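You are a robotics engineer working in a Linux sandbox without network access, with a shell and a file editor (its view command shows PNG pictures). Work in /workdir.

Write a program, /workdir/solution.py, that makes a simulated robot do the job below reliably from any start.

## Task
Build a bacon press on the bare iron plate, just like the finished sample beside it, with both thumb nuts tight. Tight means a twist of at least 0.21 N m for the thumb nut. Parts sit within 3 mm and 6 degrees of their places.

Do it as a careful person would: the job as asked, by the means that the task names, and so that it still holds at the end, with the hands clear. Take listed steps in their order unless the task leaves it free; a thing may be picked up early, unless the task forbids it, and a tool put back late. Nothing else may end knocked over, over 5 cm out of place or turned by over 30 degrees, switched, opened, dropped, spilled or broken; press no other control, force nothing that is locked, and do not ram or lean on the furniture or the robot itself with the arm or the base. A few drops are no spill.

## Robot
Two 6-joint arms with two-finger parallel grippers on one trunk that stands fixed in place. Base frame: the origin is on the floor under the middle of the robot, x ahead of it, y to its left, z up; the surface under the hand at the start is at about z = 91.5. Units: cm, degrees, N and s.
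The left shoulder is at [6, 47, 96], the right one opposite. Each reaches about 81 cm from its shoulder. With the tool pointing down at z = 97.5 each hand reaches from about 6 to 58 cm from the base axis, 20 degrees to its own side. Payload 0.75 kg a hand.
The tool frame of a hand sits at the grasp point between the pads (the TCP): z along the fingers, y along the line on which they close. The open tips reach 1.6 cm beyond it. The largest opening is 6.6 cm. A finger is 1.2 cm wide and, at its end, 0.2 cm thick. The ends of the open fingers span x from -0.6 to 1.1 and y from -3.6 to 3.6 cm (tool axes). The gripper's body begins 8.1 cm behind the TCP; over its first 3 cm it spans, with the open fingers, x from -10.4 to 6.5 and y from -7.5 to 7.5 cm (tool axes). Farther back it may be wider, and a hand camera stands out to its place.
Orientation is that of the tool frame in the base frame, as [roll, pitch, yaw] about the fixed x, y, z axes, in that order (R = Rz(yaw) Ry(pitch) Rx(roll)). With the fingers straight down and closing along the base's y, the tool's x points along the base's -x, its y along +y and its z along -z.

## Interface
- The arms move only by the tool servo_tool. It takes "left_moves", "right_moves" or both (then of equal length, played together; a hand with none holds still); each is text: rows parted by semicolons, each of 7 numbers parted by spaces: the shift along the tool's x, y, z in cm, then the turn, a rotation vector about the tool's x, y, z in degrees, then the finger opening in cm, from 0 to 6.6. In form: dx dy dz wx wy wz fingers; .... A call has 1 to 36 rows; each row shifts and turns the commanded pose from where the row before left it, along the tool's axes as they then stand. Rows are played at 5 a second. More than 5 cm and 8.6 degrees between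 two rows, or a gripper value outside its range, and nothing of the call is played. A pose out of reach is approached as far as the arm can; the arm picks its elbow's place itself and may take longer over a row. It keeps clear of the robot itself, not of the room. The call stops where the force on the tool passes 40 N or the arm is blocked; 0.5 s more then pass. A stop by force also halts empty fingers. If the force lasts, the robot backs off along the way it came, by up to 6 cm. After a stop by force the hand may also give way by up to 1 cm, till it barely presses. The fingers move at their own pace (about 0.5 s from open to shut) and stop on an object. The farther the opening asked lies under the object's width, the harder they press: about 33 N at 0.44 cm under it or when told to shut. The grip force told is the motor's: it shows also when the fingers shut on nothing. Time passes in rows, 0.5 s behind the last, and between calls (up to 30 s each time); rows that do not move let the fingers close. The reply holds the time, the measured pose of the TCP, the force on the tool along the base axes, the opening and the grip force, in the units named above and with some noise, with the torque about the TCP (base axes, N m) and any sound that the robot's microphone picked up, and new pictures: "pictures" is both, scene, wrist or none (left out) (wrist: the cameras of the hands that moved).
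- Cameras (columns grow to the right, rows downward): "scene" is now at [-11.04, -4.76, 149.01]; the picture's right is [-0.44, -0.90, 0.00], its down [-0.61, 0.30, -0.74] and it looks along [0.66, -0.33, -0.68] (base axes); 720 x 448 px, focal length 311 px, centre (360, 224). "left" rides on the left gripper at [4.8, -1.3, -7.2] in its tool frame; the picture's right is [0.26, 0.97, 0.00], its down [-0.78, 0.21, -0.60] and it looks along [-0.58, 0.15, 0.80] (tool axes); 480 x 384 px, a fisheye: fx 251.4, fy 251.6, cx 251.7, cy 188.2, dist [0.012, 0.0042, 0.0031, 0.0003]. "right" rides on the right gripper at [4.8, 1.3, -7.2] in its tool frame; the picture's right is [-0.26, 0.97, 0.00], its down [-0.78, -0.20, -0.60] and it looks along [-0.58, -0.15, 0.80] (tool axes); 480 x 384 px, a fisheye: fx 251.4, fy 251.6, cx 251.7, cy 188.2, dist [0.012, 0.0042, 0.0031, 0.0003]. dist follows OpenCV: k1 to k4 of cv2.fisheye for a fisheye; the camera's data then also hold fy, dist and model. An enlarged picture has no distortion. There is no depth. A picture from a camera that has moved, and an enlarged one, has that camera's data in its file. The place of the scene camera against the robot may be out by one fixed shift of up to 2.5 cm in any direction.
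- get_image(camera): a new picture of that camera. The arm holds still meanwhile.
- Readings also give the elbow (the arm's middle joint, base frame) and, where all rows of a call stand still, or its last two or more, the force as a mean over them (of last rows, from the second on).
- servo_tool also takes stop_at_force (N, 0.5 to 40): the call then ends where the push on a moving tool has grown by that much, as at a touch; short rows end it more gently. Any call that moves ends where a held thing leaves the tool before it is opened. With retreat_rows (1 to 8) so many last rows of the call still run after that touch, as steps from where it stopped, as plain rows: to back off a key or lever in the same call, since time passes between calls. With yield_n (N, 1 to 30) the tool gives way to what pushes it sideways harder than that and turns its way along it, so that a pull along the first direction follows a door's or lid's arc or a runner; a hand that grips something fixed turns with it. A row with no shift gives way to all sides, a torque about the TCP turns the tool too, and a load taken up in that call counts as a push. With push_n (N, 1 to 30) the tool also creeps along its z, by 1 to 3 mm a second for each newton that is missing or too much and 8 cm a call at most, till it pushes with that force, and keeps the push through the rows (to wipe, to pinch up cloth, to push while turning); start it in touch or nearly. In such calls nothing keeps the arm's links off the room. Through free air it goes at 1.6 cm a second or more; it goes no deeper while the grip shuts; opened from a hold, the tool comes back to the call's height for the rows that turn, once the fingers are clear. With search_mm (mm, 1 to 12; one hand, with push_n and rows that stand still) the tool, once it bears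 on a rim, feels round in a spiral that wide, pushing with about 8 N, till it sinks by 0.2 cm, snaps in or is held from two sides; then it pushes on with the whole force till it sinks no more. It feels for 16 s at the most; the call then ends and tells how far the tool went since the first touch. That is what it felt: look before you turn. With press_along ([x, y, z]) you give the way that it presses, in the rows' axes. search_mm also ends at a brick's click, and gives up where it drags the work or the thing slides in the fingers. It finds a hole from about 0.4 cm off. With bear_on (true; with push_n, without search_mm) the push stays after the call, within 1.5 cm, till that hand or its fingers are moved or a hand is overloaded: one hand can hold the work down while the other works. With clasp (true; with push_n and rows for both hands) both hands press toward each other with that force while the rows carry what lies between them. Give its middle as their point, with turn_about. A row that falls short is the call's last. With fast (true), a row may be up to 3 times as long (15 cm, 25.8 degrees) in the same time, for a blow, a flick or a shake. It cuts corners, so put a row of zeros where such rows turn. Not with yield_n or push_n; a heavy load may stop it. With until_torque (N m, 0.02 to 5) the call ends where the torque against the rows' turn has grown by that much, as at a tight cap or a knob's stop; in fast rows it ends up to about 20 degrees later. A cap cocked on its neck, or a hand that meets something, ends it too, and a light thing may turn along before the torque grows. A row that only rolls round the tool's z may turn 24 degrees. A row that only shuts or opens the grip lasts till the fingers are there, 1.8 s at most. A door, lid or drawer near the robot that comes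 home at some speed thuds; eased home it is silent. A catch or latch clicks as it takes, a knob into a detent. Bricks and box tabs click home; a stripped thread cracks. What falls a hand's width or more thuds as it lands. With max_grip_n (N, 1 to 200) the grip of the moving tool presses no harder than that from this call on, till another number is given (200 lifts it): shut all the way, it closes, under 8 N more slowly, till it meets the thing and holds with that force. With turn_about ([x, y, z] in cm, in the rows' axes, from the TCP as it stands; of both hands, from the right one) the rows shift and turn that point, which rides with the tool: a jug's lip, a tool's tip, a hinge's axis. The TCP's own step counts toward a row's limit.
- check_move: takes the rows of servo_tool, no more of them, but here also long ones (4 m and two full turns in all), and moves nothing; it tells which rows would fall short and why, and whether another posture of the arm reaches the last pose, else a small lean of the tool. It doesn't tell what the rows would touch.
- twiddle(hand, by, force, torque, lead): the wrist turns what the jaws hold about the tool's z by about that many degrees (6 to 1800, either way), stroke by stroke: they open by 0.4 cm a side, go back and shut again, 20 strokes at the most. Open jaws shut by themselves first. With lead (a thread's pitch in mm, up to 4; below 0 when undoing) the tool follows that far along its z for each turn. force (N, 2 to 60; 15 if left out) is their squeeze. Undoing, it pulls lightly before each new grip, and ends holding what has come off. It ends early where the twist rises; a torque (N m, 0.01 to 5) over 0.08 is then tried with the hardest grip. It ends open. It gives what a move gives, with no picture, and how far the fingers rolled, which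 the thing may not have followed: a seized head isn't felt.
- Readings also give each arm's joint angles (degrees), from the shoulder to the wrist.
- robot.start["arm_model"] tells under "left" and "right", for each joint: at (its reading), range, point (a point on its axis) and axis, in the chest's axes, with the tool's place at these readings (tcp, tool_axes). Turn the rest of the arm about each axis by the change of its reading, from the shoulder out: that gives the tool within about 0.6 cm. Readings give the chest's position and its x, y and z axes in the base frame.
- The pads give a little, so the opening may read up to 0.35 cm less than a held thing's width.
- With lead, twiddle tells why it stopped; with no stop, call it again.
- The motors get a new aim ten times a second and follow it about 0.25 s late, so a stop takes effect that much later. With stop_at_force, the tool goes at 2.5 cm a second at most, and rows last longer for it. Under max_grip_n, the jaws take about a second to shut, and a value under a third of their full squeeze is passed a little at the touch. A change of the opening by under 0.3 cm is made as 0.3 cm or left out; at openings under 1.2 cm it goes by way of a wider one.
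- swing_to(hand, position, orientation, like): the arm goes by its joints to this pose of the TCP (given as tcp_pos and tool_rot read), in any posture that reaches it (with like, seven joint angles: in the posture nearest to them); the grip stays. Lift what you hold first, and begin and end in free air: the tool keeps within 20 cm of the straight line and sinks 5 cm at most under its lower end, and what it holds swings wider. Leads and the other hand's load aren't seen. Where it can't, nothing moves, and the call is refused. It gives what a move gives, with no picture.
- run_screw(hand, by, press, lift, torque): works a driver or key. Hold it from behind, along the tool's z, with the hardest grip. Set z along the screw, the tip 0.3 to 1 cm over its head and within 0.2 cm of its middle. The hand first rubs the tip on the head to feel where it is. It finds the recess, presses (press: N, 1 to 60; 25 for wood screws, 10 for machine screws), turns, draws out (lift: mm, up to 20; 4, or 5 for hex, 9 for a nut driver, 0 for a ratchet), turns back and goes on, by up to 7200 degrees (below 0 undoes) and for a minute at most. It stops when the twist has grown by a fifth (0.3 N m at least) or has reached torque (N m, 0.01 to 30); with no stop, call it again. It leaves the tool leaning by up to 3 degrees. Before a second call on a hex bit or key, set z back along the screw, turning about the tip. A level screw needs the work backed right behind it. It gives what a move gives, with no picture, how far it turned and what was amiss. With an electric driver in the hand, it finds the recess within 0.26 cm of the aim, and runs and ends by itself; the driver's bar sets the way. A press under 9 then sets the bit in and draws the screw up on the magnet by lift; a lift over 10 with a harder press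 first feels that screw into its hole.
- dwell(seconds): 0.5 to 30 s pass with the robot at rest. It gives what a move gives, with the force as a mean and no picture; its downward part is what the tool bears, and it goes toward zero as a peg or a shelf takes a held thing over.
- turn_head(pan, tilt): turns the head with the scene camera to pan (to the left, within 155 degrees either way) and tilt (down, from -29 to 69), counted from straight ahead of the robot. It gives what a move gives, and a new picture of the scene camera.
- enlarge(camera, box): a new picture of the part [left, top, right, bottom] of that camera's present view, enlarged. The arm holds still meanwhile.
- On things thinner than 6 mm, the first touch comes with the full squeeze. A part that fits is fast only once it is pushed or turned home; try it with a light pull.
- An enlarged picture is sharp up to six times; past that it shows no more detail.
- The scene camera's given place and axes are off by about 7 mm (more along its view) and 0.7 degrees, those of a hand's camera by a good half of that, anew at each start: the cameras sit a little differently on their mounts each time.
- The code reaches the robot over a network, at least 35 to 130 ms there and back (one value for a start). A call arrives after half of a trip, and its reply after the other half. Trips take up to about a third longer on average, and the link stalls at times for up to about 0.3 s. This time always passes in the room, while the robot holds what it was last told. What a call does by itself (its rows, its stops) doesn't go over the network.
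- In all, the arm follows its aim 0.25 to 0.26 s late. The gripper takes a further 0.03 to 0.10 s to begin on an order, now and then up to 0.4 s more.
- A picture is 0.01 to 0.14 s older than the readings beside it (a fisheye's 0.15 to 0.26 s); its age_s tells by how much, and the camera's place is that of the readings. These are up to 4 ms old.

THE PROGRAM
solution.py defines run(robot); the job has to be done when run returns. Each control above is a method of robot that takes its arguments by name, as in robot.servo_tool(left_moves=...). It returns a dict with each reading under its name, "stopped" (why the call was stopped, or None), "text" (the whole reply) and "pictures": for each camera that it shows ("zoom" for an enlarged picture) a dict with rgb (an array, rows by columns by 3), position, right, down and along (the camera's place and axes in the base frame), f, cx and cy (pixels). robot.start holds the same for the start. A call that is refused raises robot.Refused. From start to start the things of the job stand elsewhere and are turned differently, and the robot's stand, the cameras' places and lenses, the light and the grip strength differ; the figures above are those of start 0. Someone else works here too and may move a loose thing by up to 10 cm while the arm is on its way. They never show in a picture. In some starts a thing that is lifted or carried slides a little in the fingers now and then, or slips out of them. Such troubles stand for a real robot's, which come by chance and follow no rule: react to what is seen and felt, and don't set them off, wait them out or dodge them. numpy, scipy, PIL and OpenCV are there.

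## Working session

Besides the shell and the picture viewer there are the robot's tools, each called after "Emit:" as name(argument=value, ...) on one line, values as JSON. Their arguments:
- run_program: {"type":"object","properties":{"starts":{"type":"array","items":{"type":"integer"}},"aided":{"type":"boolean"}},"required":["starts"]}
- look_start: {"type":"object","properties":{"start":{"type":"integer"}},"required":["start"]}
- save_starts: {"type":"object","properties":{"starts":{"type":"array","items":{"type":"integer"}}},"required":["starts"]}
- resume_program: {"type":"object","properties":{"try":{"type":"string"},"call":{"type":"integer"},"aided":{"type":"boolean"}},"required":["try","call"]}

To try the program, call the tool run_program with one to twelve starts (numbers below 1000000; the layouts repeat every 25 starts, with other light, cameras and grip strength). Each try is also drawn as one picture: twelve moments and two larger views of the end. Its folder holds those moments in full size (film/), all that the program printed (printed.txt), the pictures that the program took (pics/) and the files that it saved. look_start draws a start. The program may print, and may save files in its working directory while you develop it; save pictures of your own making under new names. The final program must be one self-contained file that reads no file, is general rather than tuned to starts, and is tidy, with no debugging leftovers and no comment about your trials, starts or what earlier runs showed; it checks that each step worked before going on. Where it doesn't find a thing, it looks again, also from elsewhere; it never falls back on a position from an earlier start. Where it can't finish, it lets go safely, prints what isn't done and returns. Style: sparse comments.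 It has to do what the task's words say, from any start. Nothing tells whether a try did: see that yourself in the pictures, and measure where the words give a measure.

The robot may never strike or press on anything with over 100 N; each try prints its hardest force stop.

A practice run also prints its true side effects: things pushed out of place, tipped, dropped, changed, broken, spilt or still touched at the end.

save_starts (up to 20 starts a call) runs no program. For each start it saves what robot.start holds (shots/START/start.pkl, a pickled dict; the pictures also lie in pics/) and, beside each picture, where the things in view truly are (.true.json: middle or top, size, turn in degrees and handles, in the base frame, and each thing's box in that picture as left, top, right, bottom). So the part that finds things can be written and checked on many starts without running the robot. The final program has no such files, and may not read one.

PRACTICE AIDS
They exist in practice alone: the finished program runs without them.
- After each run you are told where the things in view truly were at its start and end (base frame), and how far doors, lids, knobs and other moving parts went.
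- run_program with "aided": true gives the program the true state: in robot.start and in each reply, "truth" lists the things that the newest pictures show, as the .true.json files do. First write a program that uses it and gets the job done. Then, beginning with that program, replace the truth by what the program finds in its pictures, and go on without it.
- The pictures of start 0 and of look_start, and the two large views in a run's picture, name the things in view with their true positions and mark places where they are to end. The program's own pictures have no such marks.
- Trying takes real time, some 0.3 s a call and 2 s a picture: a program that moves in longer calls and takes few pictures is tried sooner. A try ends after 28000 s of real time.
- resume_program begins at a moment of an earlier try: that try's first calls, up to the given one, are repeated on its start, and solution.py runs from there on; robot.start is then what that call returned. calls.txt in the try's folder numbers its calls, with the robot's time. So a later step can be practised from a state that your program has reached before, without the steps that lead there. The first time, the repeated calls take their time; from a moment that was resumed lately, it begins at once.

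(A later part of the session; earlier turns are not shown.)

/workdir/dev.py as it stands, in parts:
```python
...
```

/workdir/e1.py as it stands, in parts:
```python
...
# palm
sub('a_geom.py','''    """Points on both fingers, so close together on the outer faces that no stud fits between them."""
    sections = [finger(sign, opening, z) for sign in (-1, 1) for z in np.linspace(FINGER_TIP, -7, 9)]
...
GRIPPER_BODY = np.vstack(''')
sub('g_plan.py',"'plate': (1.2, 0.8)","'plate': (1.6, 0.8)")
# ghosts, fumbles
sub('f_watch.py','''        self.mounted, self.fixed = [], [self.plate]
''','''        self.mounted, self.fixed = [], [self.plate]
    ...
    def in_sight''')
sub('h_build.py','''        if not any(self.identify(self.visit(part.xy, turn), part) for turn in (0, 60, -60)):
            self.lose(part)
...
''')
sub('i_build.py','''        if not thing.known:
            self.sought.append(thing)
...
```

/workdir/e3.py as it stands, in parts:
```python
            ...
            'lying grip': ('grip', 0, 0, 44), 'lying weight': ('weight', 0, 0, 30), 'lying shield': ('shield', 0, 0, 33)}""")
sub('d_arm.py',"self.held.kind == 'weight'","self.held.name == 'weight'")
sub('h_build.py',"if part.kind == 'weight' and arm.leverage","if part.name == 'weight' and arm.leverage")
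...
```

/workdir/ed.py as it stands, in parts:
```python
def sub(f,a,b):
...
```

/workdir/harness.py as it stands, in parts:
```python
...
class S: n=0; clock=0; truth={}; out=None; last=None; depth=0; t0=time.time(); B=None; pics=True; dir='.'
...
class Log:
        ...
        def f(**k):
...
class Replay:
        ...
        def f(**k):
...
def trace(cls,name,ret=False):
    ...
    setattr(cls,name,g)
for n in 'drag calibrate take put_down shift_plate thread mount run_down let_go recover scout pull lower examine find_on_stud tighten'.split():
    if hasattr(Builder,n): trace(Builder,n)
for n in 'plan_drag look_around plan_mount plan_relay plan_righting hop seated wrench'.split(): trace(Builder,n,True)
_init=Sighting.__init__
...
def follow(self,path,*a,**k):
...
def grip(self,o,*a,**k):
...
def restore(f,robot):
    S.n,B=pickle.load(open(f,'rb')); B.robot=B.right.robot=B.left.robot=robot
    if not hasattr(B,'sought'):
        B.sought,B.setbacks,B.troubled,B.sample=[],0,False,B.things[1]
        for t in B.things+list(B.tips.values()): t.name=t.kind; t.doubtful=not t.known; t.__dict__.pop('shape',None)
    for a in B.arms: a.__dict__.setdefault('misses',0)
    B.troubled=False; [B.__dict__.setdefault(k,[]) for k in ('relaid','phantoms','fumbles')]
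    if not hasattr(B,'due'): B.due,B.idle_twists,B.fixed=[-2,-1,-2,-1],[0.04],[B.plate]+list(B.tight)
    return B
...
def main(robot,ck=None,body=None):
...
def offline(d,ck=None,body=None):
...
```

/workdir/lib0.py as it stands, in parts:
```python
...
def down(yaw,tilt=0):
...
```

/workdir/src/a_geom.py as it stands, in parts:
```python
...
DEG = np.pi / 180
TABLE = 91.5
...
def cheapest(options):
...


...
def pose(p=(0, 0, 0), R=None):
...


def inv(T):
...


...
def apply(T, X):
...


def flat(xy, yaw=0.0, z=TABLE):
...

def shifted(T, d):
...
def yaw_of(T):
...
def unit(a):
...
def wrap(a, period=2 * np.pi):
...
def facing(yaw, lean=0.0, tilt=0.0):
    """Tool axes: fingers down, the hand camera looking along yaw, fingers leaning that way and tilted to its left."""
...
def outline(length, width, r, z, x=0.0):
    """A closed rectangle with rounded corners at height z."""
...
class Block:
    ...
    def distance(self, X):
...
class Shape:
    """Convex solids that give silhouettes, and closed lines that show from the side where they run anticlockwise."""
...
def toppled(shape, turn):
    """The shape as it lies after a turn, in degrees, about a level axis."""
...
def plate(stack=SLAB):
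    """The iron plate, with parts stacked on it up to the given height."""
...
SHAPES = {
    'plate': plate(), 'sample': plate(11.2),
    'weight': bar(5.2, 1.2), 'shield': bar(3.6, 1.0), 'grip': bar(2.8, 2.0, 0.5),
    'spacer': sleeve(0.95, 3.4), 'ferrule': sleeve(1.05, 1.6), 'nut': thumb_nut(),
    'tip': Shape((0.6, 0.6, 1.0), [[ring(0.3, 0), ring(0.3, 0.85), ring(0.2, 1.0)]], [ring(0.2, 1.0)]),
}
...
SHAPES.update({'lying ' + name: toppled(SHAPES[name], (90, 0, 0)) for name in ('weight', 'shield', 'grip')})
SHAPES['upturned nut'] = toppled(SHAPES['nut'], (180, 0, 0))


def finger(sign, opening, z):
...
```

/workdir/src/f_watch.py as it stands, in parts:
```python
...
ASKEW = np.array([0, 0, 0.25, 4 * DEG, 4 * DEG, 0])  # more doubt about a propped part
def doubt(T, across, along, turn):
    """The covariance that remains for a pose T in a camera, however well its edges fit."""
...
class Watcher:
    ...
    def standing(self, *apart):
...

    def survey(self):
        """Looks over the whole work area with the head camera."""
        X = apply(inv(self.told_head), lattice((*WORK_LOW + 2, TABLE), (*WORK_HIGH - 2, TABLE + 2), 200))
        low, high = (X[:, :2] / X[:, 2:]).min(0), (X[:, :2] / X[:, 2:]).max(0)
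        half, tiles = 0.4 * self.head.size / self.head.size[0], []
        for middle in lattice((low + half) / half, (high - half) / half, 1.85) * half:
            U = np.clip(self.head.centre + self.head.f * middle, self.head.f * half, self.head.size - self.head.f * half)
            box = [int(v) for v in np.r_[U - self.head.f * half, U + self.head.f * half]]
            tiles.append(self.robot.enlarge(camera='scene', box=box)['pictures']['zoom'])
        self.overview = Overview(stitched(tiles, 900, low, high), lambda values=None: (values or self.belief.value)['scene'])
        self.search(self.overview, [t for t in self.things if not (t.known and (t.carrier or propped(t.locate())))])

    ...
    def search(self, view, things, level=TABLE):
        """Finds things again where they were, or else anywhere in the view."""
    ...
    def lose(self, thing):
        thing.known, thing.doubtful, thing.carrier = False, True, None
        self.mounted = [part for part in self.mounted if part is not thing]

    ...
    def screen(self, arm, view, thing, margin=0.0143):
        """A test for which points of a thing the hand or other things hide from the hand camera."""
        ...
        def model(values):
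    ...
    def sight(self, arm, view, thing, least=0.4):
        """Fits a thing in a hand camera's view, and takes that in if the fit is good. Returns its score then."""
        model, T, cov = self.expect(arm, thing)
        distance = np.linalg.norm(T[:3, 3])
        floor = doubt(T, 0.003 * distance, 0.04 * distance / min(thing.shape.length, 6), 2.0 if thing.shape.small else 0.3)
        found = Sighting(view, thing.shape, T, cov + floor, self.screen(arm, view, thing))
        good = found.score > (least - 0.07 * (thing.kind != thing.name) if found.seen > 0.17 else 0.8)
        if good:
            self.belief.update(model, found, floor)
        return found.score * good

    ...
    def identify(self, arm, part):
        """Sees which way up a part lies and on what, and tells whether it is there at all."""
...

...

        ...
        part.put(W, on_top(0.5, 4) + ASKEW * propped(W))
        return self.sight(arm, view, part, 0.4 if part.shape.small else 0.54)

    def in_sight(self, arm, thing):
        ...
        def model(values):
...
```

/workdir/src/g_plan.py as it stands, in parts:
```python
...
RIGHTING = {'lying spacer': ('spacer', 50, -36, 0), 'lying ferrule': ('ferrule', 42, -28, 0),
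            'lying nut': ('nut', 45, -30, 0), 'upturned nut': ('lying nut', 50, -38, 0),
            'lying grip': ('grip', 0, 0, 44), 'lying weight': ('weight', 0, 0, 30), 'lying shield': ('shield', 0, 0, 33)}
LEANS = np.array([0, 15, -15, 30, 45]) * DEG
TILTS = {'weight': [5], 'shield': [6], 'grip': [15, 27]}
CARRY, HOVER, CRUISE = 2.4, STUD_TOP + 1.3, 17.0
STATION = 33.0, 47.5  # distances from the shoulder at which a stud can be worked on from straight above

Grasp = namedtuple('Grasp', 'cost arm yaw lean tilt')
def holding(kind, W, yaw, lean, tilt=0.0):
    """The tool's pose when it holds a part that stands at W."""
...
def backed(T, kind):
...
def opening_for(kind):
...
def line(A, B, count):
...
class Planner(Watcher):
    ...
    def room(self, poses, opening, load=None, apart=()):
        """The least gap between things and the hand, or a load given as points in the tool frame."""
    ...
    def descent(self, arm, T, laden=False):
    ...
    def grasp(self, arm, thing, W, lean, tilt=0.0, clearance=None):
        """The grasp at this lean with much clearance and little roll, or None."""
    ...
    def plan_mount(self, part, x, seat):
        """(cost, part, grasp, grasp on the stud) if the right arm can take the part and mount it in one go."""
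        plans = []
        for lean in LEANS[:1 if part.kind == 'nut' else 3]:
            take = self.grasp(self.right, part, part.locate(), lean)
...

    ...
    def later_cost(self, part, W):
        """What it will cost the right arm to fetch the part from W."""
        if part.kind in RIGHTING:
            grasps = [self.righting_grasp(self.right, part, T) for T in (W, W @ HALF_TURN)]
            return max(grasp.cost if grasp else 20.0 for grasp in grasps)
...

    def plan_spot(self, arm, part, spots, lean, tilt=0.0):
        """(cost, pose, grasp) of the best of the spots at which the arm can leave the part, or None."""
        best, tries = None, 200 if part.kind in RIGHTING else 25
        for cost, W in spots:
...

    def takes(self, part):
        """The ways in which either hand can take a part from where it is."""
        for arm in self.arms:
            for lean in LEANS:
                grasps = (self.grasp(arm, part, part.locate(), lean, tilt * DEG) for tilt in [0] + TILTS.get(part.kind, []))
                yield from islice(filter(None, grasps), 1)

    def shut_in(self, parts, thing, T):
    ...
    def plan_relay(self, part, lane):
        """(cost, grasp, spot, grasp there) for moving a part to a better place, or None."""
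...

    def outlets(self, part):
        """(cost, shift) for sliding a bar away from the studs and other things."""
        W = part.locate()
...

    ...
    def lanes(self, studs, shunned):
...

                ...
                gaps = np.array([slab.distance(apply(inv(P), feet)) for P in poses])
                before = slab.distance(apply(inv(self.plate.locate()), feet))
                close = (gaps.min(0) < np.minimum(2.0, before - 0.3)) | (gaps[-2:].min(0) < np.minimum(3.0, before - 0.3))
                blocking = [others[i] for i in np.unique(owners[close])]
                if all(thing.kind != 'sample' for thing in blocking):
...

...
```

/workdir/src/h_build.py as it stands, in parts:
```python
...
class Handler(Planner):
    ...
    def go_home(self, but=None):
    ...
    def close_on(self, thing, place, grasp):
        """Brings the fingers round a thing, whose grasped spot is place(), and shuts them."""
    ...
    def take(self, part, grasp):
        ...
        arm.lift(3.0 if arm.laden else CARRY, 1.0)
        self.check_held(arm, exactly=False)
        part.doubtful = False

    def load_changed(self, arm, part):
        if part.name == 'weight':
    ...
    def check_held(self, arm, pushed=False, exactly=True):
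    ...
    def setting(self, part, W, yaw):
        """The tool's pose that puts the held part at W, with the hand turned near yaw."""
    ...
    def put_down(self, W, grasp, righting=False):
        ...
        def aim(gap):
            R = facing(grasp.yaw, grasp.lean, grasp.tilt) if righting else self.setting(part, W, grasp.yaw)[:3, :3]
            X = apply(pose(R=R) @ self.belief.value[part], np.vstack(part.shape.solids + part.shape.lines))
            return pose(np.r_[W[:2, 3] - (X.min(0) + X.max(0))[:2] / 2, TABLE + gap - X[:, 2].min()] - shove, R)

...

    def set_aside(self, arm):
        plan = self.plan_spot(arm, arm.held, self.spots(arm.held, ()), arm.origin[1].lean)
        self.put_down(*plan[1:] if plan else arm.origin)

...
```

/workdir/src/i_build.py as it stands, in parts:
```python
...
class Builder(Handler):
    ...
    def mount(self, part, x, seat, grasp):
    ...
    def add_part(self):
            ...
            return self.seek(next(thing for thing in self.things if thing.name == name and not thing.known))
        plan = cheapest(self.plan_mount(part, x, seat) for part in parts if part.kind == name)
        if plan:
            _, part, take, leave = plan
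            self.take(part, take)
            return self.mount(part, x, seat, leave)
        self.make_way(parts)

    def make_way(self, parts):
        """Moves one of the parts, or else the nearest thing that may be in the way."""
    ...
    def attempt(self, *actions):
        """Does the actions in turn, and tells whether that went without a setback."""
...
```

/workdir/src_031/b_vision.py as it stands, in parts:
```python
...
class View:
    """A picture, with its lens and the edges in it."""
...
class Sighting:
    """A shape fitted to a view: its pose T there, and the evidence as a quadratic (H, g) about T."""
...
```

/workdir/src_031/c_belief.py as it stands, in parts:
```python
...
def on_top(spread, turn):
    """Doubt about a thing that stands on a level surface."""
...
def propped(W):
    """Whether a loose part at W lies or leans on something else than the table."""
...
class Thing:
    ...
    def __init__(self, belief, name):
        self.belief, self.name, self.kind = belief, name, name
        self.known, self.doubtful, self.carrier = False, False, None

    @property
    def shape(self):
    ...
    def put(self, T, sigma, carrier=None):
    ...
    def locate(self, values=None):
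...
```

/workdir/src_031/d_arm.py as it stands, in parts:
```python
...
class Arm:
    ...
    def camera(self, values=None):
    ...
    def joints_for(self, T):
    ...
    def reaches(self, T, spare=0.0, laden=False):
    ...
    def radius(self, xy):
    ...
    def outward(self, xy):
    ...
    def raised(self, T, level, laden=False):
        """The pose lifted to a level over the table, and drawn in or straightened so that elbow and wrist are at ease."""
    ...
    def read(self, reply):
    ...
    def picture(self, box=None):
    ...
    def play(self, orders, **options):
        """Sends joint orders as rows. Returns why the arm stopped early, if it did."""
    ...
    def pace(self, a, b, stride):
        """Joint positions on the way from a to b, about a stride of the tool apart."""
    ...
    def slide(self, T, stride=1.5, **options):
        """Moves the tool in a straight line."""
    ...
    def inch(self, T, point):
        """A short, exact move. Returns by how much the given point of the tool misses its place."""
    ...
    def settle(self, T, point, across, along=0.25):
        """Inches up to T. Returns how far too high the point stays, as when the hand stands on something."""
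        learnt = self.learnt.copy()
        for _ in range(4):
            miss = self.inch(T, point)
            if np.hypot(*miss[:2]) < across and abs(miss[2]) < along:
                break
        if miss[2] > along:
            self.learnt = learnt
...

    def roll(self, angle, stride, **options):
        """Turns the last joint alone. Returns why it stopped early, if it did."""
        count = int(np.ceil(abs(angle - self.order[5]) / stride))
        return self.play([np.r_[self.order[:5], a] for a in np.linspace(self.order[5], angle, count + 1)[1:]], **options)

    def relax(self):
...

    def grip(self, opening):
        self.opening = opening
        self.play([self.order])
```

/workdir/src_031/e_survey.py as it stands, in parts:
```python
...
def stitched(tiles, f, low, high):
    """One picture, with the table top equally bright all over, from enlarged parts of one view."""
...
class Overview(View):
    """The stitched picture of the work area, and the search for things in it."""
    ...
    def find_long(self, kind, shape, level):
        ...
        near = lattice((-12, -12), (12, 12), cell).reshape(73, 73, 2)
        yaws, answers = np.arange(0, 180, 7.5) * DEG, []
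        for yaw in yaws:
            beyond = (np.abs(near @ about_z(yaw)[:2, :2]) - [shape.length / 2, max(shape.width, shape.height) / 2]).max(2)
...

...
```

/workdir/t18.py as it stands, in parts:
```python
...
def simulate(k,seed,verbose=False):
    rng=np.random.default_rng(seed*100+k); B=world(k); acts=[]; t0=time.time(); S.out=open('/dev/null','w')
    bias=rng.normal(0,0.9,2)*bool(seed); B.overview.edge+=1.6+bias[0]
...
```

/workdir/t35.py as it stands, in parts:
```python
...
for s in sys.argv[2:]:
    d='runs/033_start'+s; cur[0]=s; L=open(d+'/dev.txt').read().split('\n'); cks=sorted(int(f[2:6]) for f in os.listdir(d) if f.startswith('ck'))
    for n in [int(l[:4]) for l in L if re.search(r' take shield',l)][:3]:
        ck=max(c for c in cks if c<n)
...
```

```bash
cd /workdir && cat > e2.py <<'EOF'
from ed import *
sub('d_arm.py','''        learnt = self.learnt.copy()
        for _ in range(4):
            miss = self.inch(T, point)
            if np.hypot(*miss[:2]) < across and abs(miss[2]) < along:
                break
''','''        learnt, blocked = self.learnt.copy(), np.inf
        for _ in range(4):
            miss = self.inch(T, point)
            if np.hypot(*miss[:2]) < across and abs(miss[2]) < along or miss[2] > blocked:
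                break
            blocked = max(0.45, miss[2] - 0.05)
''')
sub('d_arm.py','''    def grip(self, opening):
        self.opening = opening
        self.play([self.order])
''','''    def grip(self, opening, **options):
        self.opening = opening
        self.play([self.order], **options)
''')
sub('f_watch.py','''        return self.sight(arm, view, part, 0.4 if part.shape.small else 0.54)
''','''        return self.sight(arm, view, part, 0.55)

    def shows_flanges(self, arm, shield):
        """Whether the inner edges of the shield's flanges can be seen, as they can when it is upside down."""
        view, T = View(arm.picture()), inv(arm.camera()) @ shield.locate()
        hidden, sigma = self.screen(arm, view, shield), np.array([0.6, 0.15, 0.15, 2 * DEG, 2 * DEG, 1 * DEG])
        T = Sighting(view, shield.shape, T, np.diag(sigma ** 2), hidden).T
        return Sighting(view, FLANGES, T, 1e-10 * np.eye(6), hidden).score > 0.135
''')
sub('f_watch.py','''        thing.known, thing.doubtful, thing.carrier = False, True, None
''','''        thing.known, thing.doubtful, thing.strayed, thing.carrier = False, True, True, None
''')
sub('c_belief.py','''        self.known, self.doubtful, self.carrier = False, False, None
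''','''        self.known, self.doubtful, self.strayed, self.carrier = False, False, False, None
''')
sub('c_belief.py','''        self.belief, self.name, self.kind = belief, name, name
''','''        self.belief, self.name, self.kind, self.upturned = belief, name, name, False
''')
sub('a_geom.py','''SHAPES['upturned nut'] = toppled(SHAPES['nut'], (180, 0, 0))
''','''SHAPES['upturned nut'] = toppled(SHAPES['nut'], (180, 0, 0))
FLANGES = Shape((13.5, 3.2, 1.0), [], [outline(13.5, 3.2, 0, 1.0)[k:k + 2] for k in (0, 2)])
''')
sub('h_build.py','''        self.check_held(arm, exactly=False)
        part.doubtful = False
''','''        self.check_held(arm, exactly=False)
        part.doubtful = False
        part.upturned = part.kind == 'shield' and part.strayed and self.shows_flanges(arm, part)
''')
sub('h_build.py','''            R = facing(grasp.yaw, grasp.lean, grasp.tilt) if righting else self.setting(part, W, grasp.yaw)[:3, :3]
''','''            R = self.setting(part, W, grasp.yaw)[:3, :3]
            if righting or not arm.reaches(pose(T[:3, 3] - shove, R), -1):
                R = facing(grasp.yaw, grasp.lean, grasp.tilt)
''')
sub('h_build.py','''    def set_aside(self, arm):
''','''    def turn_over(self, shield):
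        """Lifts an upturned shield by one end in a loose grip and lays it down the other way up.

        Returns whether there was a way."""
        plan = shield.upturned and self.plan_turn(shield)
        if plan:
            arm, (_, yaw, poses) = self.right, plan
            end = pose(inv(shield.locate())[:3, :2] @ unit(yaw) * END_HOLD)
            shield.doubtful = True
            self.close_on(shield, lambda: shield.locate() @ end, Grasp(0, arm, yaw, 0, 0))
            shield.upturned = False
            self.lose(shield)
            try:
                arm.grip(0.0, max_grip_n=7)
                arm.follow([q for A, B in zip(poses, poses[1:]) for q in arm.pace(*map(arm.joints_for, (A, B)), 1.0)])
            finally:
                arm.grip(opening_for('shield'), max_grip_n=200)
            arm.slide(backed(arm.locate(), 'shield'))
        return bool(plan)

    def set_aside(self, arm):
''')
sub('g_plan.py','''    def outlets(self, part):
''','''    def plan_turn(self, shield):
        """(cost, yaw, poses) for lifting the shield's far end till it hangs, then laying it toward the near end."""
        W, plans = shield.locate(), []
        way = [(END_HOLD, z, 0) for z in np.linspace(0, 13.3, 5)] + [(END_HOLD, 13.3, 15), (END_HOLD, 13.3, 30)]
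        way += [(END_HOLD + 1 - 12 * np.sin(a), 12 * np.cos(a), 30 - 10 * a) for a in np.linspace(0.2, np.pi / 2, 7)]
        for yaw in yaw_of(W) + np.array([0, np.pi]):
            poses = [holding('shield', flat(W[:2, 3] + d * unit(yaw), z=TABLE + z), yaw, lean * DEG) for d, z, lean in way]
            if not propped(W) and all(self.right.reaches(T, 3) for T in poses):
                gap = self.room(poses, opening_for('shield'), apart=[shield])
                plans.append(gap > 0.5 and (abs(wrap(yaw - self.right.outward(shield.xy))), yaw, poses))
        return cheapest(plans)

    def outlets(self, part):
''')
sub('g_plan.py','''STATION = 33.0''','''END_HOLD = 5.6  # how far from its middle the shield is taken to turn it over
STATION = 33.0''')
sub('i_build.py','''for part in parts if part.kind == name)
        if plan:
            _, part, take, leave = plan
            self.take(part, take)
            return self.mount(part, x, seat, leave)
        self.make_way(parts)
''','''for part in parts if part.kind == name and not part.upturned)
        if plan:
            _, part, take, leave = plan
            self.take(part, take)
            if not part.upturned:
                self.mount(part, x, seat, leave)
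        elif not self.turn_over(parts[0]):
            self.make_way(parts)
''')
EOF
python3 e2.py && python3 - <<'EOF'
s=open('/workdir/harness.py').read()
s=s.replace("    for a in B.arms: a.__dict__.setdefault('misses',0)\n","    for a in B.arms: a.__dict__.setdefault('misses',0)\n    for t in B.things: t.__dict__.setdefault('upturned',False); t.__dict__.setdefault('strayed',t.doubtful)\n")
s=s.replace("for n in 'drag calibrate","for n in 'turn_over drag calibrate").replace("for n in 'plan_drag look","for n in 'shows_flanges plan_turn plan_drag look")
open('/workdir/harness.py','w').write(s)
EOF
cat > t41.py <<'EOF'
# how often can the shield be turned over at the spot that set_aside / relay picks?
from harness import *
import io,contextlib,re
S.out=open('/dev/null','w')
for s in sys.argv[1:]:
    d='runs/033_start'+s; L=open(d+'/dev.txt').read().split('\n'); cks=sorted(int(f[2:6]) for f in os.listdir(d) if f.startswith('ck'))
    n=[int(l[:4]) for l in L if re.search(r' take shield',l)][-1]; ck=max(c for c in cks if c<n)
    def body(B):
        B.survey(); sh=next(t for t in B.things if t.name=='shield'); r=[]
        for k in range(5):
            p=B.plan_relay(sh,())
            if not p: break
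            sh.put(p[2],on_top(1,1)); t=B.plan_turn(sh); r.append('%d,%d/%d:%s'%(*sh.xy,wrap(yaw_of(p[2])-B.right.outward(sh.xy),np.pi)/DEG,'ok' if t else '-'))
        print(s,*r,file=sys.stderr)
    with contextlib.redirect_stdout(io.StringIO()): offline(d,ck,body)
EOF
python3 t41.py 100 101 103 105 107 111 113 115 117 122
```

```text
100 40,-66/29:ok 44,-66/26:ok 40,-66/29:ok 44,-66/26:ok 40,-66/29:ok
101 48,-56/-10:ok 48,-60/17:ok 44,-60/18:ok 40,-60/20:ok 40,-64/26:ok
103 52,-38/-56:ok 54,-42/84:ok 54,-46/88:ok 54,-50/-86:ok 54,-54/75:ok
105 54,-38/-78:- 54,-34/52:- 54,-38/-78:- 54,-34/52:- 54,-38/-78:-
107 40,-60/-1:ok 40,-64/26:ok 40,-68/31:ok 40,-64/26:ok 40,-68/31:ok
111 54,-50/48:- 54,-54/30:- 50,-54/31:ok 50,-58/14:- 46,-58/15:ok
113 46,-68/72:ok 50,-68/25:- 50,-64/43:- 50,-68/25:- 50,-64/43:-
115 52,-56/33:- 52,-60/15:- 48,-60/17:ok 44,-60/18:ok 40,-60/20:ok
117 42,-62/22:ok 42,-66/27:ok 42,-62/22:ok 42,-66/27:ok 42,-62/22:ok
122 42,-58/-50:ok 42,-62/-44:ok 42,-66/27:ok 46,-66/25:ok 42,-66/27:ok
```

```bash
cd /workdir && cat > e3.py <<'EOF'
from ed import *
sub('g_plan.py','def plan_turn(self, shield):','def plan_turn(self, shield, W):')
sub('g_plan.py','''        W, plans = shield.locate(), []
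        way = [''','''        plans = []
        way = [''')
sub('g_plan.py','self.right.outward(shield.xy))), yaw, poses))','self.right.outward(W[:2, 3]))), yaw, poses))')
sub('g_plan.py','''        if part.kind in RIGHTING:
            grasps = [''','''        if part.upturned:
            return 0.0 if self.plan_turn(part, W) else 20.0
        if part.kind in RIGHTING:
            grasps = [''')
sub('g_plan.py','200 if part.kind in RIGHTING else 25','200 if part.upturned or part.kind in RIGHTING else 25')
sub('h_build.py','self.plan_turn(shield)','self.plan_turn(shield, shield.locate())')
EOF
python3 e3.py && sed -i "s/r=\[\]$/r=[]; sh.upturned=True/; s/B.plan_turn(sh)/B.plan_turn(sh,sh.locate())/; s/range(5)/range(2)/" t41.py && python3 t41.py 105 111 113 115; for s in 113 115 117; do grep -E "DROP shield|examine shield|take shield" runs/033_start$s/dev.txt | cut -c1-60 | head -6; ls runs/033_start$s | grep ck0[345] | tr '\n' ' '; echo; done
```

```text
 369 468.6 take shield[35.8  2.1] (1.38,right,1.27,0.26,-0.0
 384 490.3  DROP shield [1.7  2.01 0.  ] -2 [([1.4, 8.0, 1.2
 390 494.9 examine shield[ 39.6 -18. ]
 416 535.5 examine shield[ 36.5 -11.3]
 424 544.4 take shield[ 36.6 -11.3] (0.21,right,0.16,0.00,0.
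 587 717.2 take shield[ 38.1 -65.9] (0.08,right,-0.80,0.00,0
ck0329.pk ck0365.pk ck0386.pk ck0394.pk ck0412.pk ck0420.pk ck0571.pk ck0583.pk 
 253 318.4 take shield[35.7  9.3] (6.47,right,1.83,0.52,-0.1
 275 351.3 take shield[ 41.9 -41.8] (0.05,right,-0.01,0.00,0
 289 368.4 examine shield[ 41.8 -41.8]
 297 375.6 take shield[ 41.8 -41.8] (0.05,right,-0.02,0.00,0
 309 394.4  DROP shield [-0.49 -0.56  0.  ] 0 [([-0.1, -6.4,
 330 424.9 examine shield[ 50.2 -23.1]
ck0312.pk ck0326.pk ck0334.pk ck0348.pk ck0512.pk ck0530.pk ck0544.pk ck0558.pk ck0572.pk ck0589.pk ck0597.pk 
 439 606.0 take shield[37.1 23. ] (1.60,left,-1.61,0.26,0.00
 459 635.4 take shield[42.  -0.2] (1.50,right,1.56,0.26,-0.0
 474 659.8  DROP shield [-0.95  4.86  0.  ] 38 [([-8.7, 7.4,
 481 667.7 examine shield[ 30.3 -26.9]
 503 695.0 take shield[ 30.2 -26.9] (0.31,right,1.72,0.00,-0
 720 926.5 take shield[ 41.9 -55.7] (0.08,right,0.01,0.00,-0
ck0309.pk ck0348.pk ck0369.pk ck0390.pk ck0398.pk ck0435.pk ck0455.pk ck0477.pk ck0485.pk ck0499.pk 105 54,-34/74:ok 54,-40/-75:ok
111 42,-54/-11:ok 42,-58/16:ok
113 46,-68/72:ok 50,-68/70:ok
115 52,-58/58:ok 48,-58/37:ok
```

```bash
cd /workdir && cat > solution.py <<'EOF'
import sys; sys.path.insert(0,'/workdir')
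from harness import *
def body(B):
    for _ in range(14):
        if len(B.mounted)>=4: break
        B.attempt(B.go_home,B.survey,B.advance)
    B.go_home()
def run(robot): main(robot,ck='/workdir/runs/033_start117/ck0477.pk',body=body)
EOF
```

```text
(no output)
```

Emit:
resume_program(try="033_start117", call=477, aided=true)

```text
start 117: the program ran to its end; ended at 809 s after 115 calls; force stops 0; side effects: none; picture: runs/034_start117/film.png
truly, at the start (base frame, cm): bacon press plate middle [45.0, 4.0, 96.9], turned -90.0 degrees; press weight middle [44.3, 25.3, 92.1], turned -93.0 degrees; copper heat shield middle [36.4, 22.8, 92.0], turned -92.0 degrees; walnut grip middle [53.1, -13.5, 92.5], turned -60.0 degrees; steel spacer middle [52.9, 7.4, 93.2], turned -145.0 degrees; brass ferrule middle [39.3, -22.2, 92.3], turned -25.0 degrees; steel spacer middle [38.9, -8.0, 93.2], turned -44.0 degrees; brass ferrule middle [44.5, -17.6, 92.3], turned -117.0 degrees; thumb nut middle [29.6, 15.5, 92.2], turned 119.0 degrees; thumb nut middle [34.2, 5.0, 92.2], turned 32.0 degrees; finished sample press middle [56.5, 22.5, 97.1], turned -90.0 degrees
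truly, at the end (base frame, cm): bacon press plate middle [40.9, -22.1, 96.9], turned -78.0 degrees; press weight middle [40.9, -22.0, 93.3], turned -78.0 degrees; copper heat shield middle [40.8, -22.2, 97.0], turned 102.0 degrees; walnut grip middle [41.0, -43.4, 92.5], turned 135.0 degrees; steel spacer middle [41.8, -26.7, 95.6], turned 162.0 degrees; brass ferrule middle [51.0, -31.7, 92.3], turned -43.0 degrees; steel spacer middle [39.9, -17.6, 95.6], turned 82.0 degrees; brass ferrule middle [45.0, -37.7, 92.3], turned -140.0 degrees; thumb nut middle [29.6, 15.5, 92.2], turned 119.0 degrees; thumb nut middle [34.2, 5.0, 92.2], turned 32.0 degrees; finished sample press middle [56.5, 22.5, 97.1], turned -90.0 degrees
```

```bash
cd /workdir && grep -vE " offsets|look_around|see (plate|weight|grip|nut|ferrule|spacer|tip)" runs/034_start117/dev.txt | grep -E "shows_fl|turn|PRINT|IDENT|take|put_down|grip [0-9]|seated|pull" | cut -c1-150 | sed 's/  */ /g' | head -40
```

```text
 484 672.1 IDENT shield {'shield': '0.66/1.00', 'lying shield': '0.47/1.00'} true [ 29.8 -27.3 92. ] err [ 0.98 -0.29 0. ] yaw -0.7 tilt 180/0.0
 489 676.6 turn_over shield[ 30.3 -26.9]
 489 676.6 pull -4.75 (0.00,right,0.62,0.00,0.00) [ 5.82 -3.31 0. ]
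 495 687.1 grip 0.0 w 0.58 20.3 moved [-0.02 0.09 0. ]
 497 691.4 grip 4.0 w 3.98 0.0 moved [-0.03 0.01 -0.01]
 503 696.5 take shield[ 30.2 -26.9] (0.31,right,1.72,0.00,-0.00)
 513 710.5 grip 0.0 w 3.57 20.1 moved [ 0.1 -0.1 0. ]
 516 711.8 shows_flanges right -> True 0.2s
 521 717.3 plan_turn shield[ 29.8 -46.8] -> (0.25,0.00,(T[ 47.95 -56. 93.3 ],T[ 47.95 -56. 96.62],T[ 47.95 -56. 99.95],T[ 47.95 -56. 103.28
 521 717.3 put_down T[ 42. -56. 91.5] (0.07,right,0.00,0.00,-0.00)
 526 727.2 grip 5.2 w 5.12 0.1 moved [-0.01 -0.29 0.02]
 533 732.0 turn_over shield[ 41.7 -56.3]
 533 732.0 plan_turn shield[ 41.7 -56.3] -> (0.24,-0.01,(T[ 47.62 -56.36 93.3 ],T[ 47.62 -56.36 96.62],T[ 47.62 -56.36 99.95],T[ 47.62 -56.36 103.
 541 743.3 grip 0.0 w 3.59 19.6 moved [ 0.03 0.05 -0. ]
 542 744.5 grip 0.0 w 3.6 8.5 moved [0. 0. 0.]
 545 755.4 grip 5.2 w 5.02 0.1 moved [-0.01 -0.48 0.09]
 554 763.6 IDENT shield {'shield': '0.65/1.00', 'lying shield': '0.34/1.00'} true [ 38. -55.8 92. ] err [ 0.84 -0.49 0. ] yaw -0.1 tilt 0/0.0
 559 766.8 take shield[ 38.9 -56.3] (0.08,right,-0.02,0.00,-0.00)
 565 775.9 grip 0.0 w 3.57 19.7 moved [ 0.02 0.09 -0.01]
 568 777.3 shows_flanges right -> False 0.2s
 588 801.7 grip 5.2 w 5.17 0.1 moved [ 0.03 -0.13 -0.04]
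 591 804.7 seated shield[ 41.7 -22.3] -> True 0.2s
```

```bash
cd /workdir && awk 'length>120 {print FILENAME":"FNR": "$0}' src/*.py; grep -n "#" src/*.py | grep -v "# -----" | cut -c1-170; python3 -m pyflakes --version 2>&1 | head -1
```

```text
src/d_arm.py:33:         self.upper, self.fore, self.hand = np.linalg.norm([upper, points[5] - points[3], model['tcp'] - points[5]], axis=1)
src/d_arm.py:104:         """The pose lifted to a level over the table, and drawn in or straightened so that elbow and wrist are at ease."""
src/d_arm.py:205:             self.learnt = middle + np.array([[-1], [1]]) * np.clip(spread, *np.outer([-0.1, 0.3], [1, 3, 2, 1, 1, 1]) * DEG)
src/d_arm.py:231:             self.follow(self.pace(self.q, self.joints_for(self.raised(self.locate(), T[2, 3] - TABLE)), stride), quick=True)
src/d_arm.py:261:         return self.play([np.r_[self.order[:5], a] for a in np.linspace(self.order[5], angle, count + 1)[1:]], **options)
src/e_survey.py:100:             beyond = (np.abs(near @ about_z(yaw)[:2, :2]) - [shape.length / 2, max(shape.width, shape.height) / 2]).max(2)
src/f_watch.py:52:             U = np.clip(self.head.centre + self.head.f * middle, self.head.f * half, self.head.size - self.head.f * half)
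src/f_watch.py:55:         self.overview = Overview(stitched(tiles, 900, low, high), lambda values=None: (values or self.belief.value)['scene'])
src/f_watch.py:136:         floor = doubt(T, 0.003 * distance, 0.04 * distance / min(thing.shape.length, 6), 2.0 if thing.shape.small else 0.3)
src/f_watch.py:181:                 found = Sighting(view, shape, T, np.diag((sigma + ASKEW * propped(W)) ** 2) + doubt(T, 0.1, 0.3, 1.0), hidden)
src/f_watch.py:215:                 views.append((0.005 * np.linalg.norm(shift) + 3 * max(0, 0.21 - seen), P, 240 * A.T @ A / max(len(U), 60)))
src/f_watch.py:220:             best = np.argmin([cost + np.sqrt(np.trace(tips @ np.linalg.inv(known + H) @ tips.T)) for cost, _, H in views])
src/f_watch.py:230:         near = [thing for thing in self.standing(self.sample) if np.linalg.norm(thing.xy - eye) < 42 and not thing.doubtful]
src/g_plan.py:13:             'lying grip': ('grip', 0, 0, 44), 'lying weight': ('weight', 0, 0, 30), 'lying shield': ('shield', 0, 0, 33)}
src/g_plan.py:94:                 ways.append((self.room(line(T, end, 6) + self.descent(arm, end, True), weight.shape.width, load, [weight]), end))
src/g_plan.py:209:                 grasps = (self.grasp(arm, part, part.locate(), lean, tilt * DEG) for tilt in [0] + TILTS.get(part.kind, []))
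src/g_plan.py:245:             poses = [holding('shield', flat(W[:2, 3] + d * unit(yaw), z=TABLE + z), yaw, lean * DEG) for d, z, lean in way]
src/g_plan.py:317:                 close = (gaps.min(0) < np.minimum(2.0, before - 0.3)) | (gaps[-2:].min(0) < np.minimum(3.0, before - 0.3))
src/h_build.py:269:         grasps = {x: [grasp for arm in self.arms for lean in LEANS for grasp in [self.grasp(arm, self.plate, W, lean)] if grasp]
src/h_build.py:273:             for part in [] if stuck.issuperset(blocking) else sorted(blocking, key=lambda part: self.right.radius(part.xy)):
src/i_build.py:69:             arm.slide(self.setting(part, shifted(W, (seat - 0.25 if last else goal) * UP), yaw), 0.5, learn=False, press=last)
src/i_build.py:133:         self.close_on(nut, lambda: flat(nut.xy + offset * unit(yaw), z=nut.locate()[2, 3]), Grasp(0, self.right, yaw, 0, 0))
src/d_arm.py:7:SAG = 0.048 * DEG  # what the shoulder needs on top of that to lift the arm, for each cm of reach
src/d_arm.py:8:SPARED = np.array([0, 0.6, 0, 0.3, 0, 0]) * DEG  # smaller moves of these joints are left to the others
src/d_arm.py:9:LADEN = np.array([[0, 0, -0.6, 0, 0, 0], [0, -0.15, -0.7, 0, 0, 0]]) * DEG  # more lead for carrying the weight
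src/d_arm.py:10:# Elbow angles, without and with the weight: near full stretch the joints' friction reads as a large force.
src/d_arm.py:12:LEVERAGE = 95.0  # the tool's reach plus twice the elbow's: beyond this the shoulder is too weak to raise the weight
src/e_survey.py:6:# Brightness against the table top, and the log ratios of red to green and of green to blue.
src/f_watch.py:5:# The stack as on the sample, from below: part, place along the plate, height of its underside.
src/f_watch.py:9:ASKEW = np.array([0, 0, 0.25, 4 * DEG, 4 * DEG, 0])  # more doubt about a propped part
src/f_watch.py:29:        self.phantoms = []  # (shape, pose) of what was taken for a part but is none
src/g_plan.py:5:# Height of the finger tips over a part's underside, and how far up the pads its middle lies.
src/g_plan.py:10:# Turning a toppled part over: what it becomes, the hand's lean as it takes it, and its lean and tilt as it lets go.
src/g_plan.py:17:END_HOLD = 5.6  # how far from its middle the shield is taken to turn it over
src/g_plan.py:18:STATION = 33.0, 47.5  # distances from the shoulder at which a stud can be worked on from straight above
src/g_plan.py:53:        self.fumbles = []  # tool poses at which a grasp has failed
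src/i_build.py:5:AMPLE, FIRM = 0.36, 0.26  # N m, as felt: a twist that is plenty, and one that is enough if the fingers then slip
src/i_build.py:15:        self.due = [-2, -1, -2, -1]  # tightening one nut can ease the other, so each gets a second turn
src/i_build.py:70:            # A bar that catches at one end swings in the fingers, so that the hand shows only half of it.
python3.13: No module named pyflakes
```

```bash
cd /workdir && cat > e4.py <<'EOF'
from ed import *
sub('d_arm.py','''        self.upper, self.fore, self.hand = np.linalg.norm([upper, points[5] - points[3], model['tcp'] - points[5]], axis=1)
''','''        links = upper, points[5] - points[3], model['tcp'] - points[5]
        self.upper, self.fore, self.hand = np.linalg.norm(links, axis=1)
''')
sub('d_arm.py','The pose lifted to a level over the table, and drawn in or straightened so that elbow and wrist are at ease.','The pose lifted to a level over the table, and drawn in or straightened to ease elbow and wrist.')
sub('d_arm.py','''            self.learnt = middle + np.array([[-1], [1]]) * np.clip(spread, *np.outer([-0.1, 0.3], [1, 3, 2, 1, 1, 1]) * DEG)
''','''            spread = np.clip(spread, *np.outer([-0.1, 0.3], [1, 3, 2, 1, 1, 1]) * DEG)
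            self.learnt = middle + np.array([[-1], [1]]) * spread
''')
sub('d_arm.py','''            self.follow(self.pace(self.q, self.joints_for(self.raised(self.locate(), T[2, 3] - TABLE)), stride), quick=True)
''','''            T = self.raised(self.locate(), T[2, 3] - TABLE)
            self.follow(self.pace(self.q, self.joints_for(T), stride), quick=True)
''')
sub('d_arm.py','''        count = int(np.ceil(abs(angle - self.order[5]) / stride))
        return self.play([np.r_[self.order[:5], a] for a in np.linspace(self.order[5], angle, count + 1)[1:]], **options)
''','''        angles = np.linspace(self.order[5], angle, int(np.ceil(abs(angle - self.order[5]) / stride)) + 1)[1:]
        return self.play([np.r_[self.order[:5], a] for a in angles], **options)
''')
sub('e_survey.py','''        yaws, answers = np.arange(0, 180, 7.5) * DEG, []
''','''        half = shape.length / 2, max(shape.width, shape.height) / 2
        yaws, answers = np.arange(0, 180, 7.5) * DEG, []
''')
sub('e_survey.py','- [shape.length / 2, max(shape.width, shape.height) / 2]).max(2)','- half).max(2)')
sub('f_watch.py','''        half, tiles = 0.4 * self.head.size / self.head.size[0], []
''','''        head, tiles = self.head, []
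        half = 0.4 * head.size / head.size[0]
''')
sub('f_watch.py','''            U = np.clip(self.head.centre + self.head.f * middle, self.head.f * half, self.head.size - self.head.f * half)
            box = [int(v) for v in np.r_[U - self.head.f * half, U + self.head.f * half]]
''','''            U = np.clip(head.centre + head.f * middle, head.f * half, head.size - head.f * half)
            box = [int(v) for v in np.r_[U - head.f * half, U + head.f * half]]
''')
sub('f_watch.py','''Overview(stitched(tiles, 900, low, high), lambda values=None: (values or self.belief.value)['scene'])''','''Overview(stitched(tiles, 900, low, high), self.head_camera)''')
sub('f_watch.py','''    def survey(self):
''','''    def head_camera(self, values=None):
        return (values or self.belief.value)['scene']

    def survey(self):
''')
sub('f_watch.py','''        distance = np.linalg.norm(T[:3, 3])
        floor = doubt(T, 0.003 * distance, 0.04 * distance / min(thing.shape.length, 6), 2.0 if thing.shape.small else 0.3)
        found = Sighting(view, thing.shape, T,''','''        distance, shape = np.linalg.norm(T[:3, 3]), thing.shape
        floor = doubt(T, 0.003 * distance, 0.04 * distance / min(shape.length, 6), 2.0 if shape.small else 0.3)
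        found = Sighting(view, shape, T,''')
sub('f_watch.py','''                found = Sighting(view, shape, T, np.diag((sigma + ASKEW * propped(W)) ** 2) + doubt(T, 0.1, 0.3, 1.0), hidden)
''','''                cov = np.diag((sigma + ASKEW * propped(W)) ** 2) + doubt(T, 0.1, 0.3, 1.0)
                found = Sighting(view, shape, T, cov, hidden)
''')
sub('f_watch.py','''                views.append((0.005 * np.linalg.norm(shift) + 3 * max(0, 0.21 - seen), P, 240 * A.T @ A / max(len(U), 60)))
''','''                cost = 0.005 * np.linalg.norm(shift) + 3 * max(0, 0.21 - seen)
                views.append((cost, P, 240 * A.T @ A / max(len(U), 60)))
''')
sub('f_watch.py','''            best = np.argmin([cost + np.sqrt(np.trace(tips @ np.linalg.inv(known + H) @ tips.T)) for cost, _, H in views])
            _, P, H = views.pop(best)
''','''            costs = [cost + np.sqrt(np.trace(tips @ np.linalg.inv(known + H) @ tips.T)) for cost, _, H in views]
            _, P, H = views.pop(np.argmin(costs))
''')
sub('f_watch.py','[thing for thing in self.standing(self.sample) if np.linalg.norm(thing.xy - eye) < 42 and not thing.doubtful]','[t for t in self.standing(self.sample) if np.linalg.norm(t.xy - eye) < 42 and not t.doubtful]')
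sub('g_plan.py','''            'lying grip': ('grip', 0, 0, 44), 'lying weight': ('weight', 0, 0, 30), 'lying shield': ('shield', 0, 0, 33)}
''','''            'lying grip': ('grip', 0, 0, 44), 'lying weight': ('weight', 0, 0, 30),
            'lying shield': ('shield', 0, 0, 33)}
''')
sub('g_plan.py','''                ways.append((self.room(line(T, end, 6) + self.descent(arm, end, True), weight.shape.width, load, [weight]), end))
''','''                poses = line(T, end, 6) + self.descent(arm, end, True)
                ways.append((self.room(poses, weight.shape.width, load, [weight]), end))
''')
sub('g_plan.py','''        for arm in self.arms:
            for lean in LEANS:
                grasps = (self.grasp(arm, part, part.locate(), lean, tilt * DEG) for tilt in [0] + TILTS.get(part.kind, []))
                yield from islice(filter(None, grasps), 1)
''','''        for arm, lean in product(self.arms, LEANS):
            grasps = (self.grasp(arm, part, part.locate(), lean, tilt * DEG) for tilt in [0] + TILTS.get(part.kind, []))
            yield from islice(filter(None, grasps), 1)
''')
sub('g_plan.py','''            poses = [holding('shield', flat(W[:2, 3] + d * unit(yaw), z=TABLE + z), yaw, lean * DEG) for d, z, lean in way]
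''','''            poses = [holding('shield', flat(W[:2, 3] + along * unit(yaw), z=TABLE + rise), yaw, lean * DEG)
                     for along, rise, lean in way]
''')
sub('g_plan.py','''                before = slab.distance(apply(inv(self.plate.locate()), feet))
                close = (gaps.min(0) < np.minimum(2.0, before - 0.3)) | (gaps[-2:].min(0) < np.minimum(3.0, before - 0.3))
''','''                before = slab.distance(apply(inv(self.plate.locate()), feet)) - 0.3
                close = (gaps.min(0) < np.minimum(2.0, before)) | (gaps[-2:].min(0) < np.minimum(3.0, before))
''')
sub('h_build.py','''        grasps = {x: [grasp for arm in self.arms for lean in LEANS for grasp in [self.grasp(arm, self.plate, W, lean)] if grasp]
''','''        grasps = {x: list(filter(None, (self.grasp(arm, self.plate, W, lean) for arm in self.arms for lean in LEANS)))
''')
sub('h_build.py','''            for part in [] if stuck.issuperset(blocking) else sorted(blocking, key=lambda part: self.right.radius(part.xy)):
''','''            for part in sorted(blocking, key=lambda part: self.right.radius(part.xy)):
''')
sub('i_build.py','''            arm.slide(self.setting(part, shifted(W, (seat - 0.25 if last else goal) * UP), yaw), 0.5, learn=False, press=last)
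''','''            T = self.setting(part, shifted(W, (seat - 0.25 if last else goal) * UP), yaw)
            arm.slide(T, 0.5, learn=False, press=last)
''')
sub('i_build.py','''        self.close_on(nut, lambda: flat(nut.xy + offset * unit(yaw), z=nut.locate()[2, 3]), Grasp(0, self.right, yaw, 0, 0))
''','''        grasp = Grasp(0, self.right, yaw, 0, 0)
        self.close_on(nut, lambda: flat(nut.xy + offset * unit(yaw), z=nut.locate()[2, 3]), grasp)
''')
EOF
python3 e4.py && awk 'length>120 {print FILENAME":"FNR": "$0}' src/*.py; python3 final.py && python3 -c "import solution" && wc -l solution.py && N=9 timeout 500 python3 t18.py 2 0 3 16 | cut -c1-220
```

```text
2076 solution.py
OK   0 2 14 10s MOVED:sp>35,-32 r:sp0>42,-46 r:gr0>52,-52 r:PULL0>43,-25 r:we30t(e44,d8)>42,-60(e128,d0) r:we0(e102,d0)(m71)! r:sp0! r:sp0! r:sh15! r:fe0! r:fe15! r:gr0! r:nu0! r:nu0!
OK   3 2 19 15s MOVED:fe>34,-25 r:fe0>42,-42 r:sp0>52,-36 r:gr0>54,-44 r:PULL15>40,-18 r:PULL0>39,-22 r:we45(e58,d10)>42,-54(e135,d0) r:we0(e106,d0)(m76)! r:sp0! r:sp30>52,-32 r:sp0! r:sh45>42,-54 r:sh0! r:fe0! r:fe0! r:
OK   16 2 21 29s r:gr0>42,-40 r:fe30>54,-38 l:PULL45>48,-6 r:PULL15>40,-22 l:we0(e81,d0)>34,12(e85,d0) r:we45(e66,d7)>52,-48(e120,d0) r:we0(e81,d0)(m75)! l:sp15>32,-6 r:sp0! r:sp30>50,-32 r:sp0! l:sh30>44,-2 r:sh-15! r:f
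```

```bash
cd /workdir && cp solution.py solution_035.py && rm -rf src_035 && cp -r src src_035
```

```text
(no output)
```

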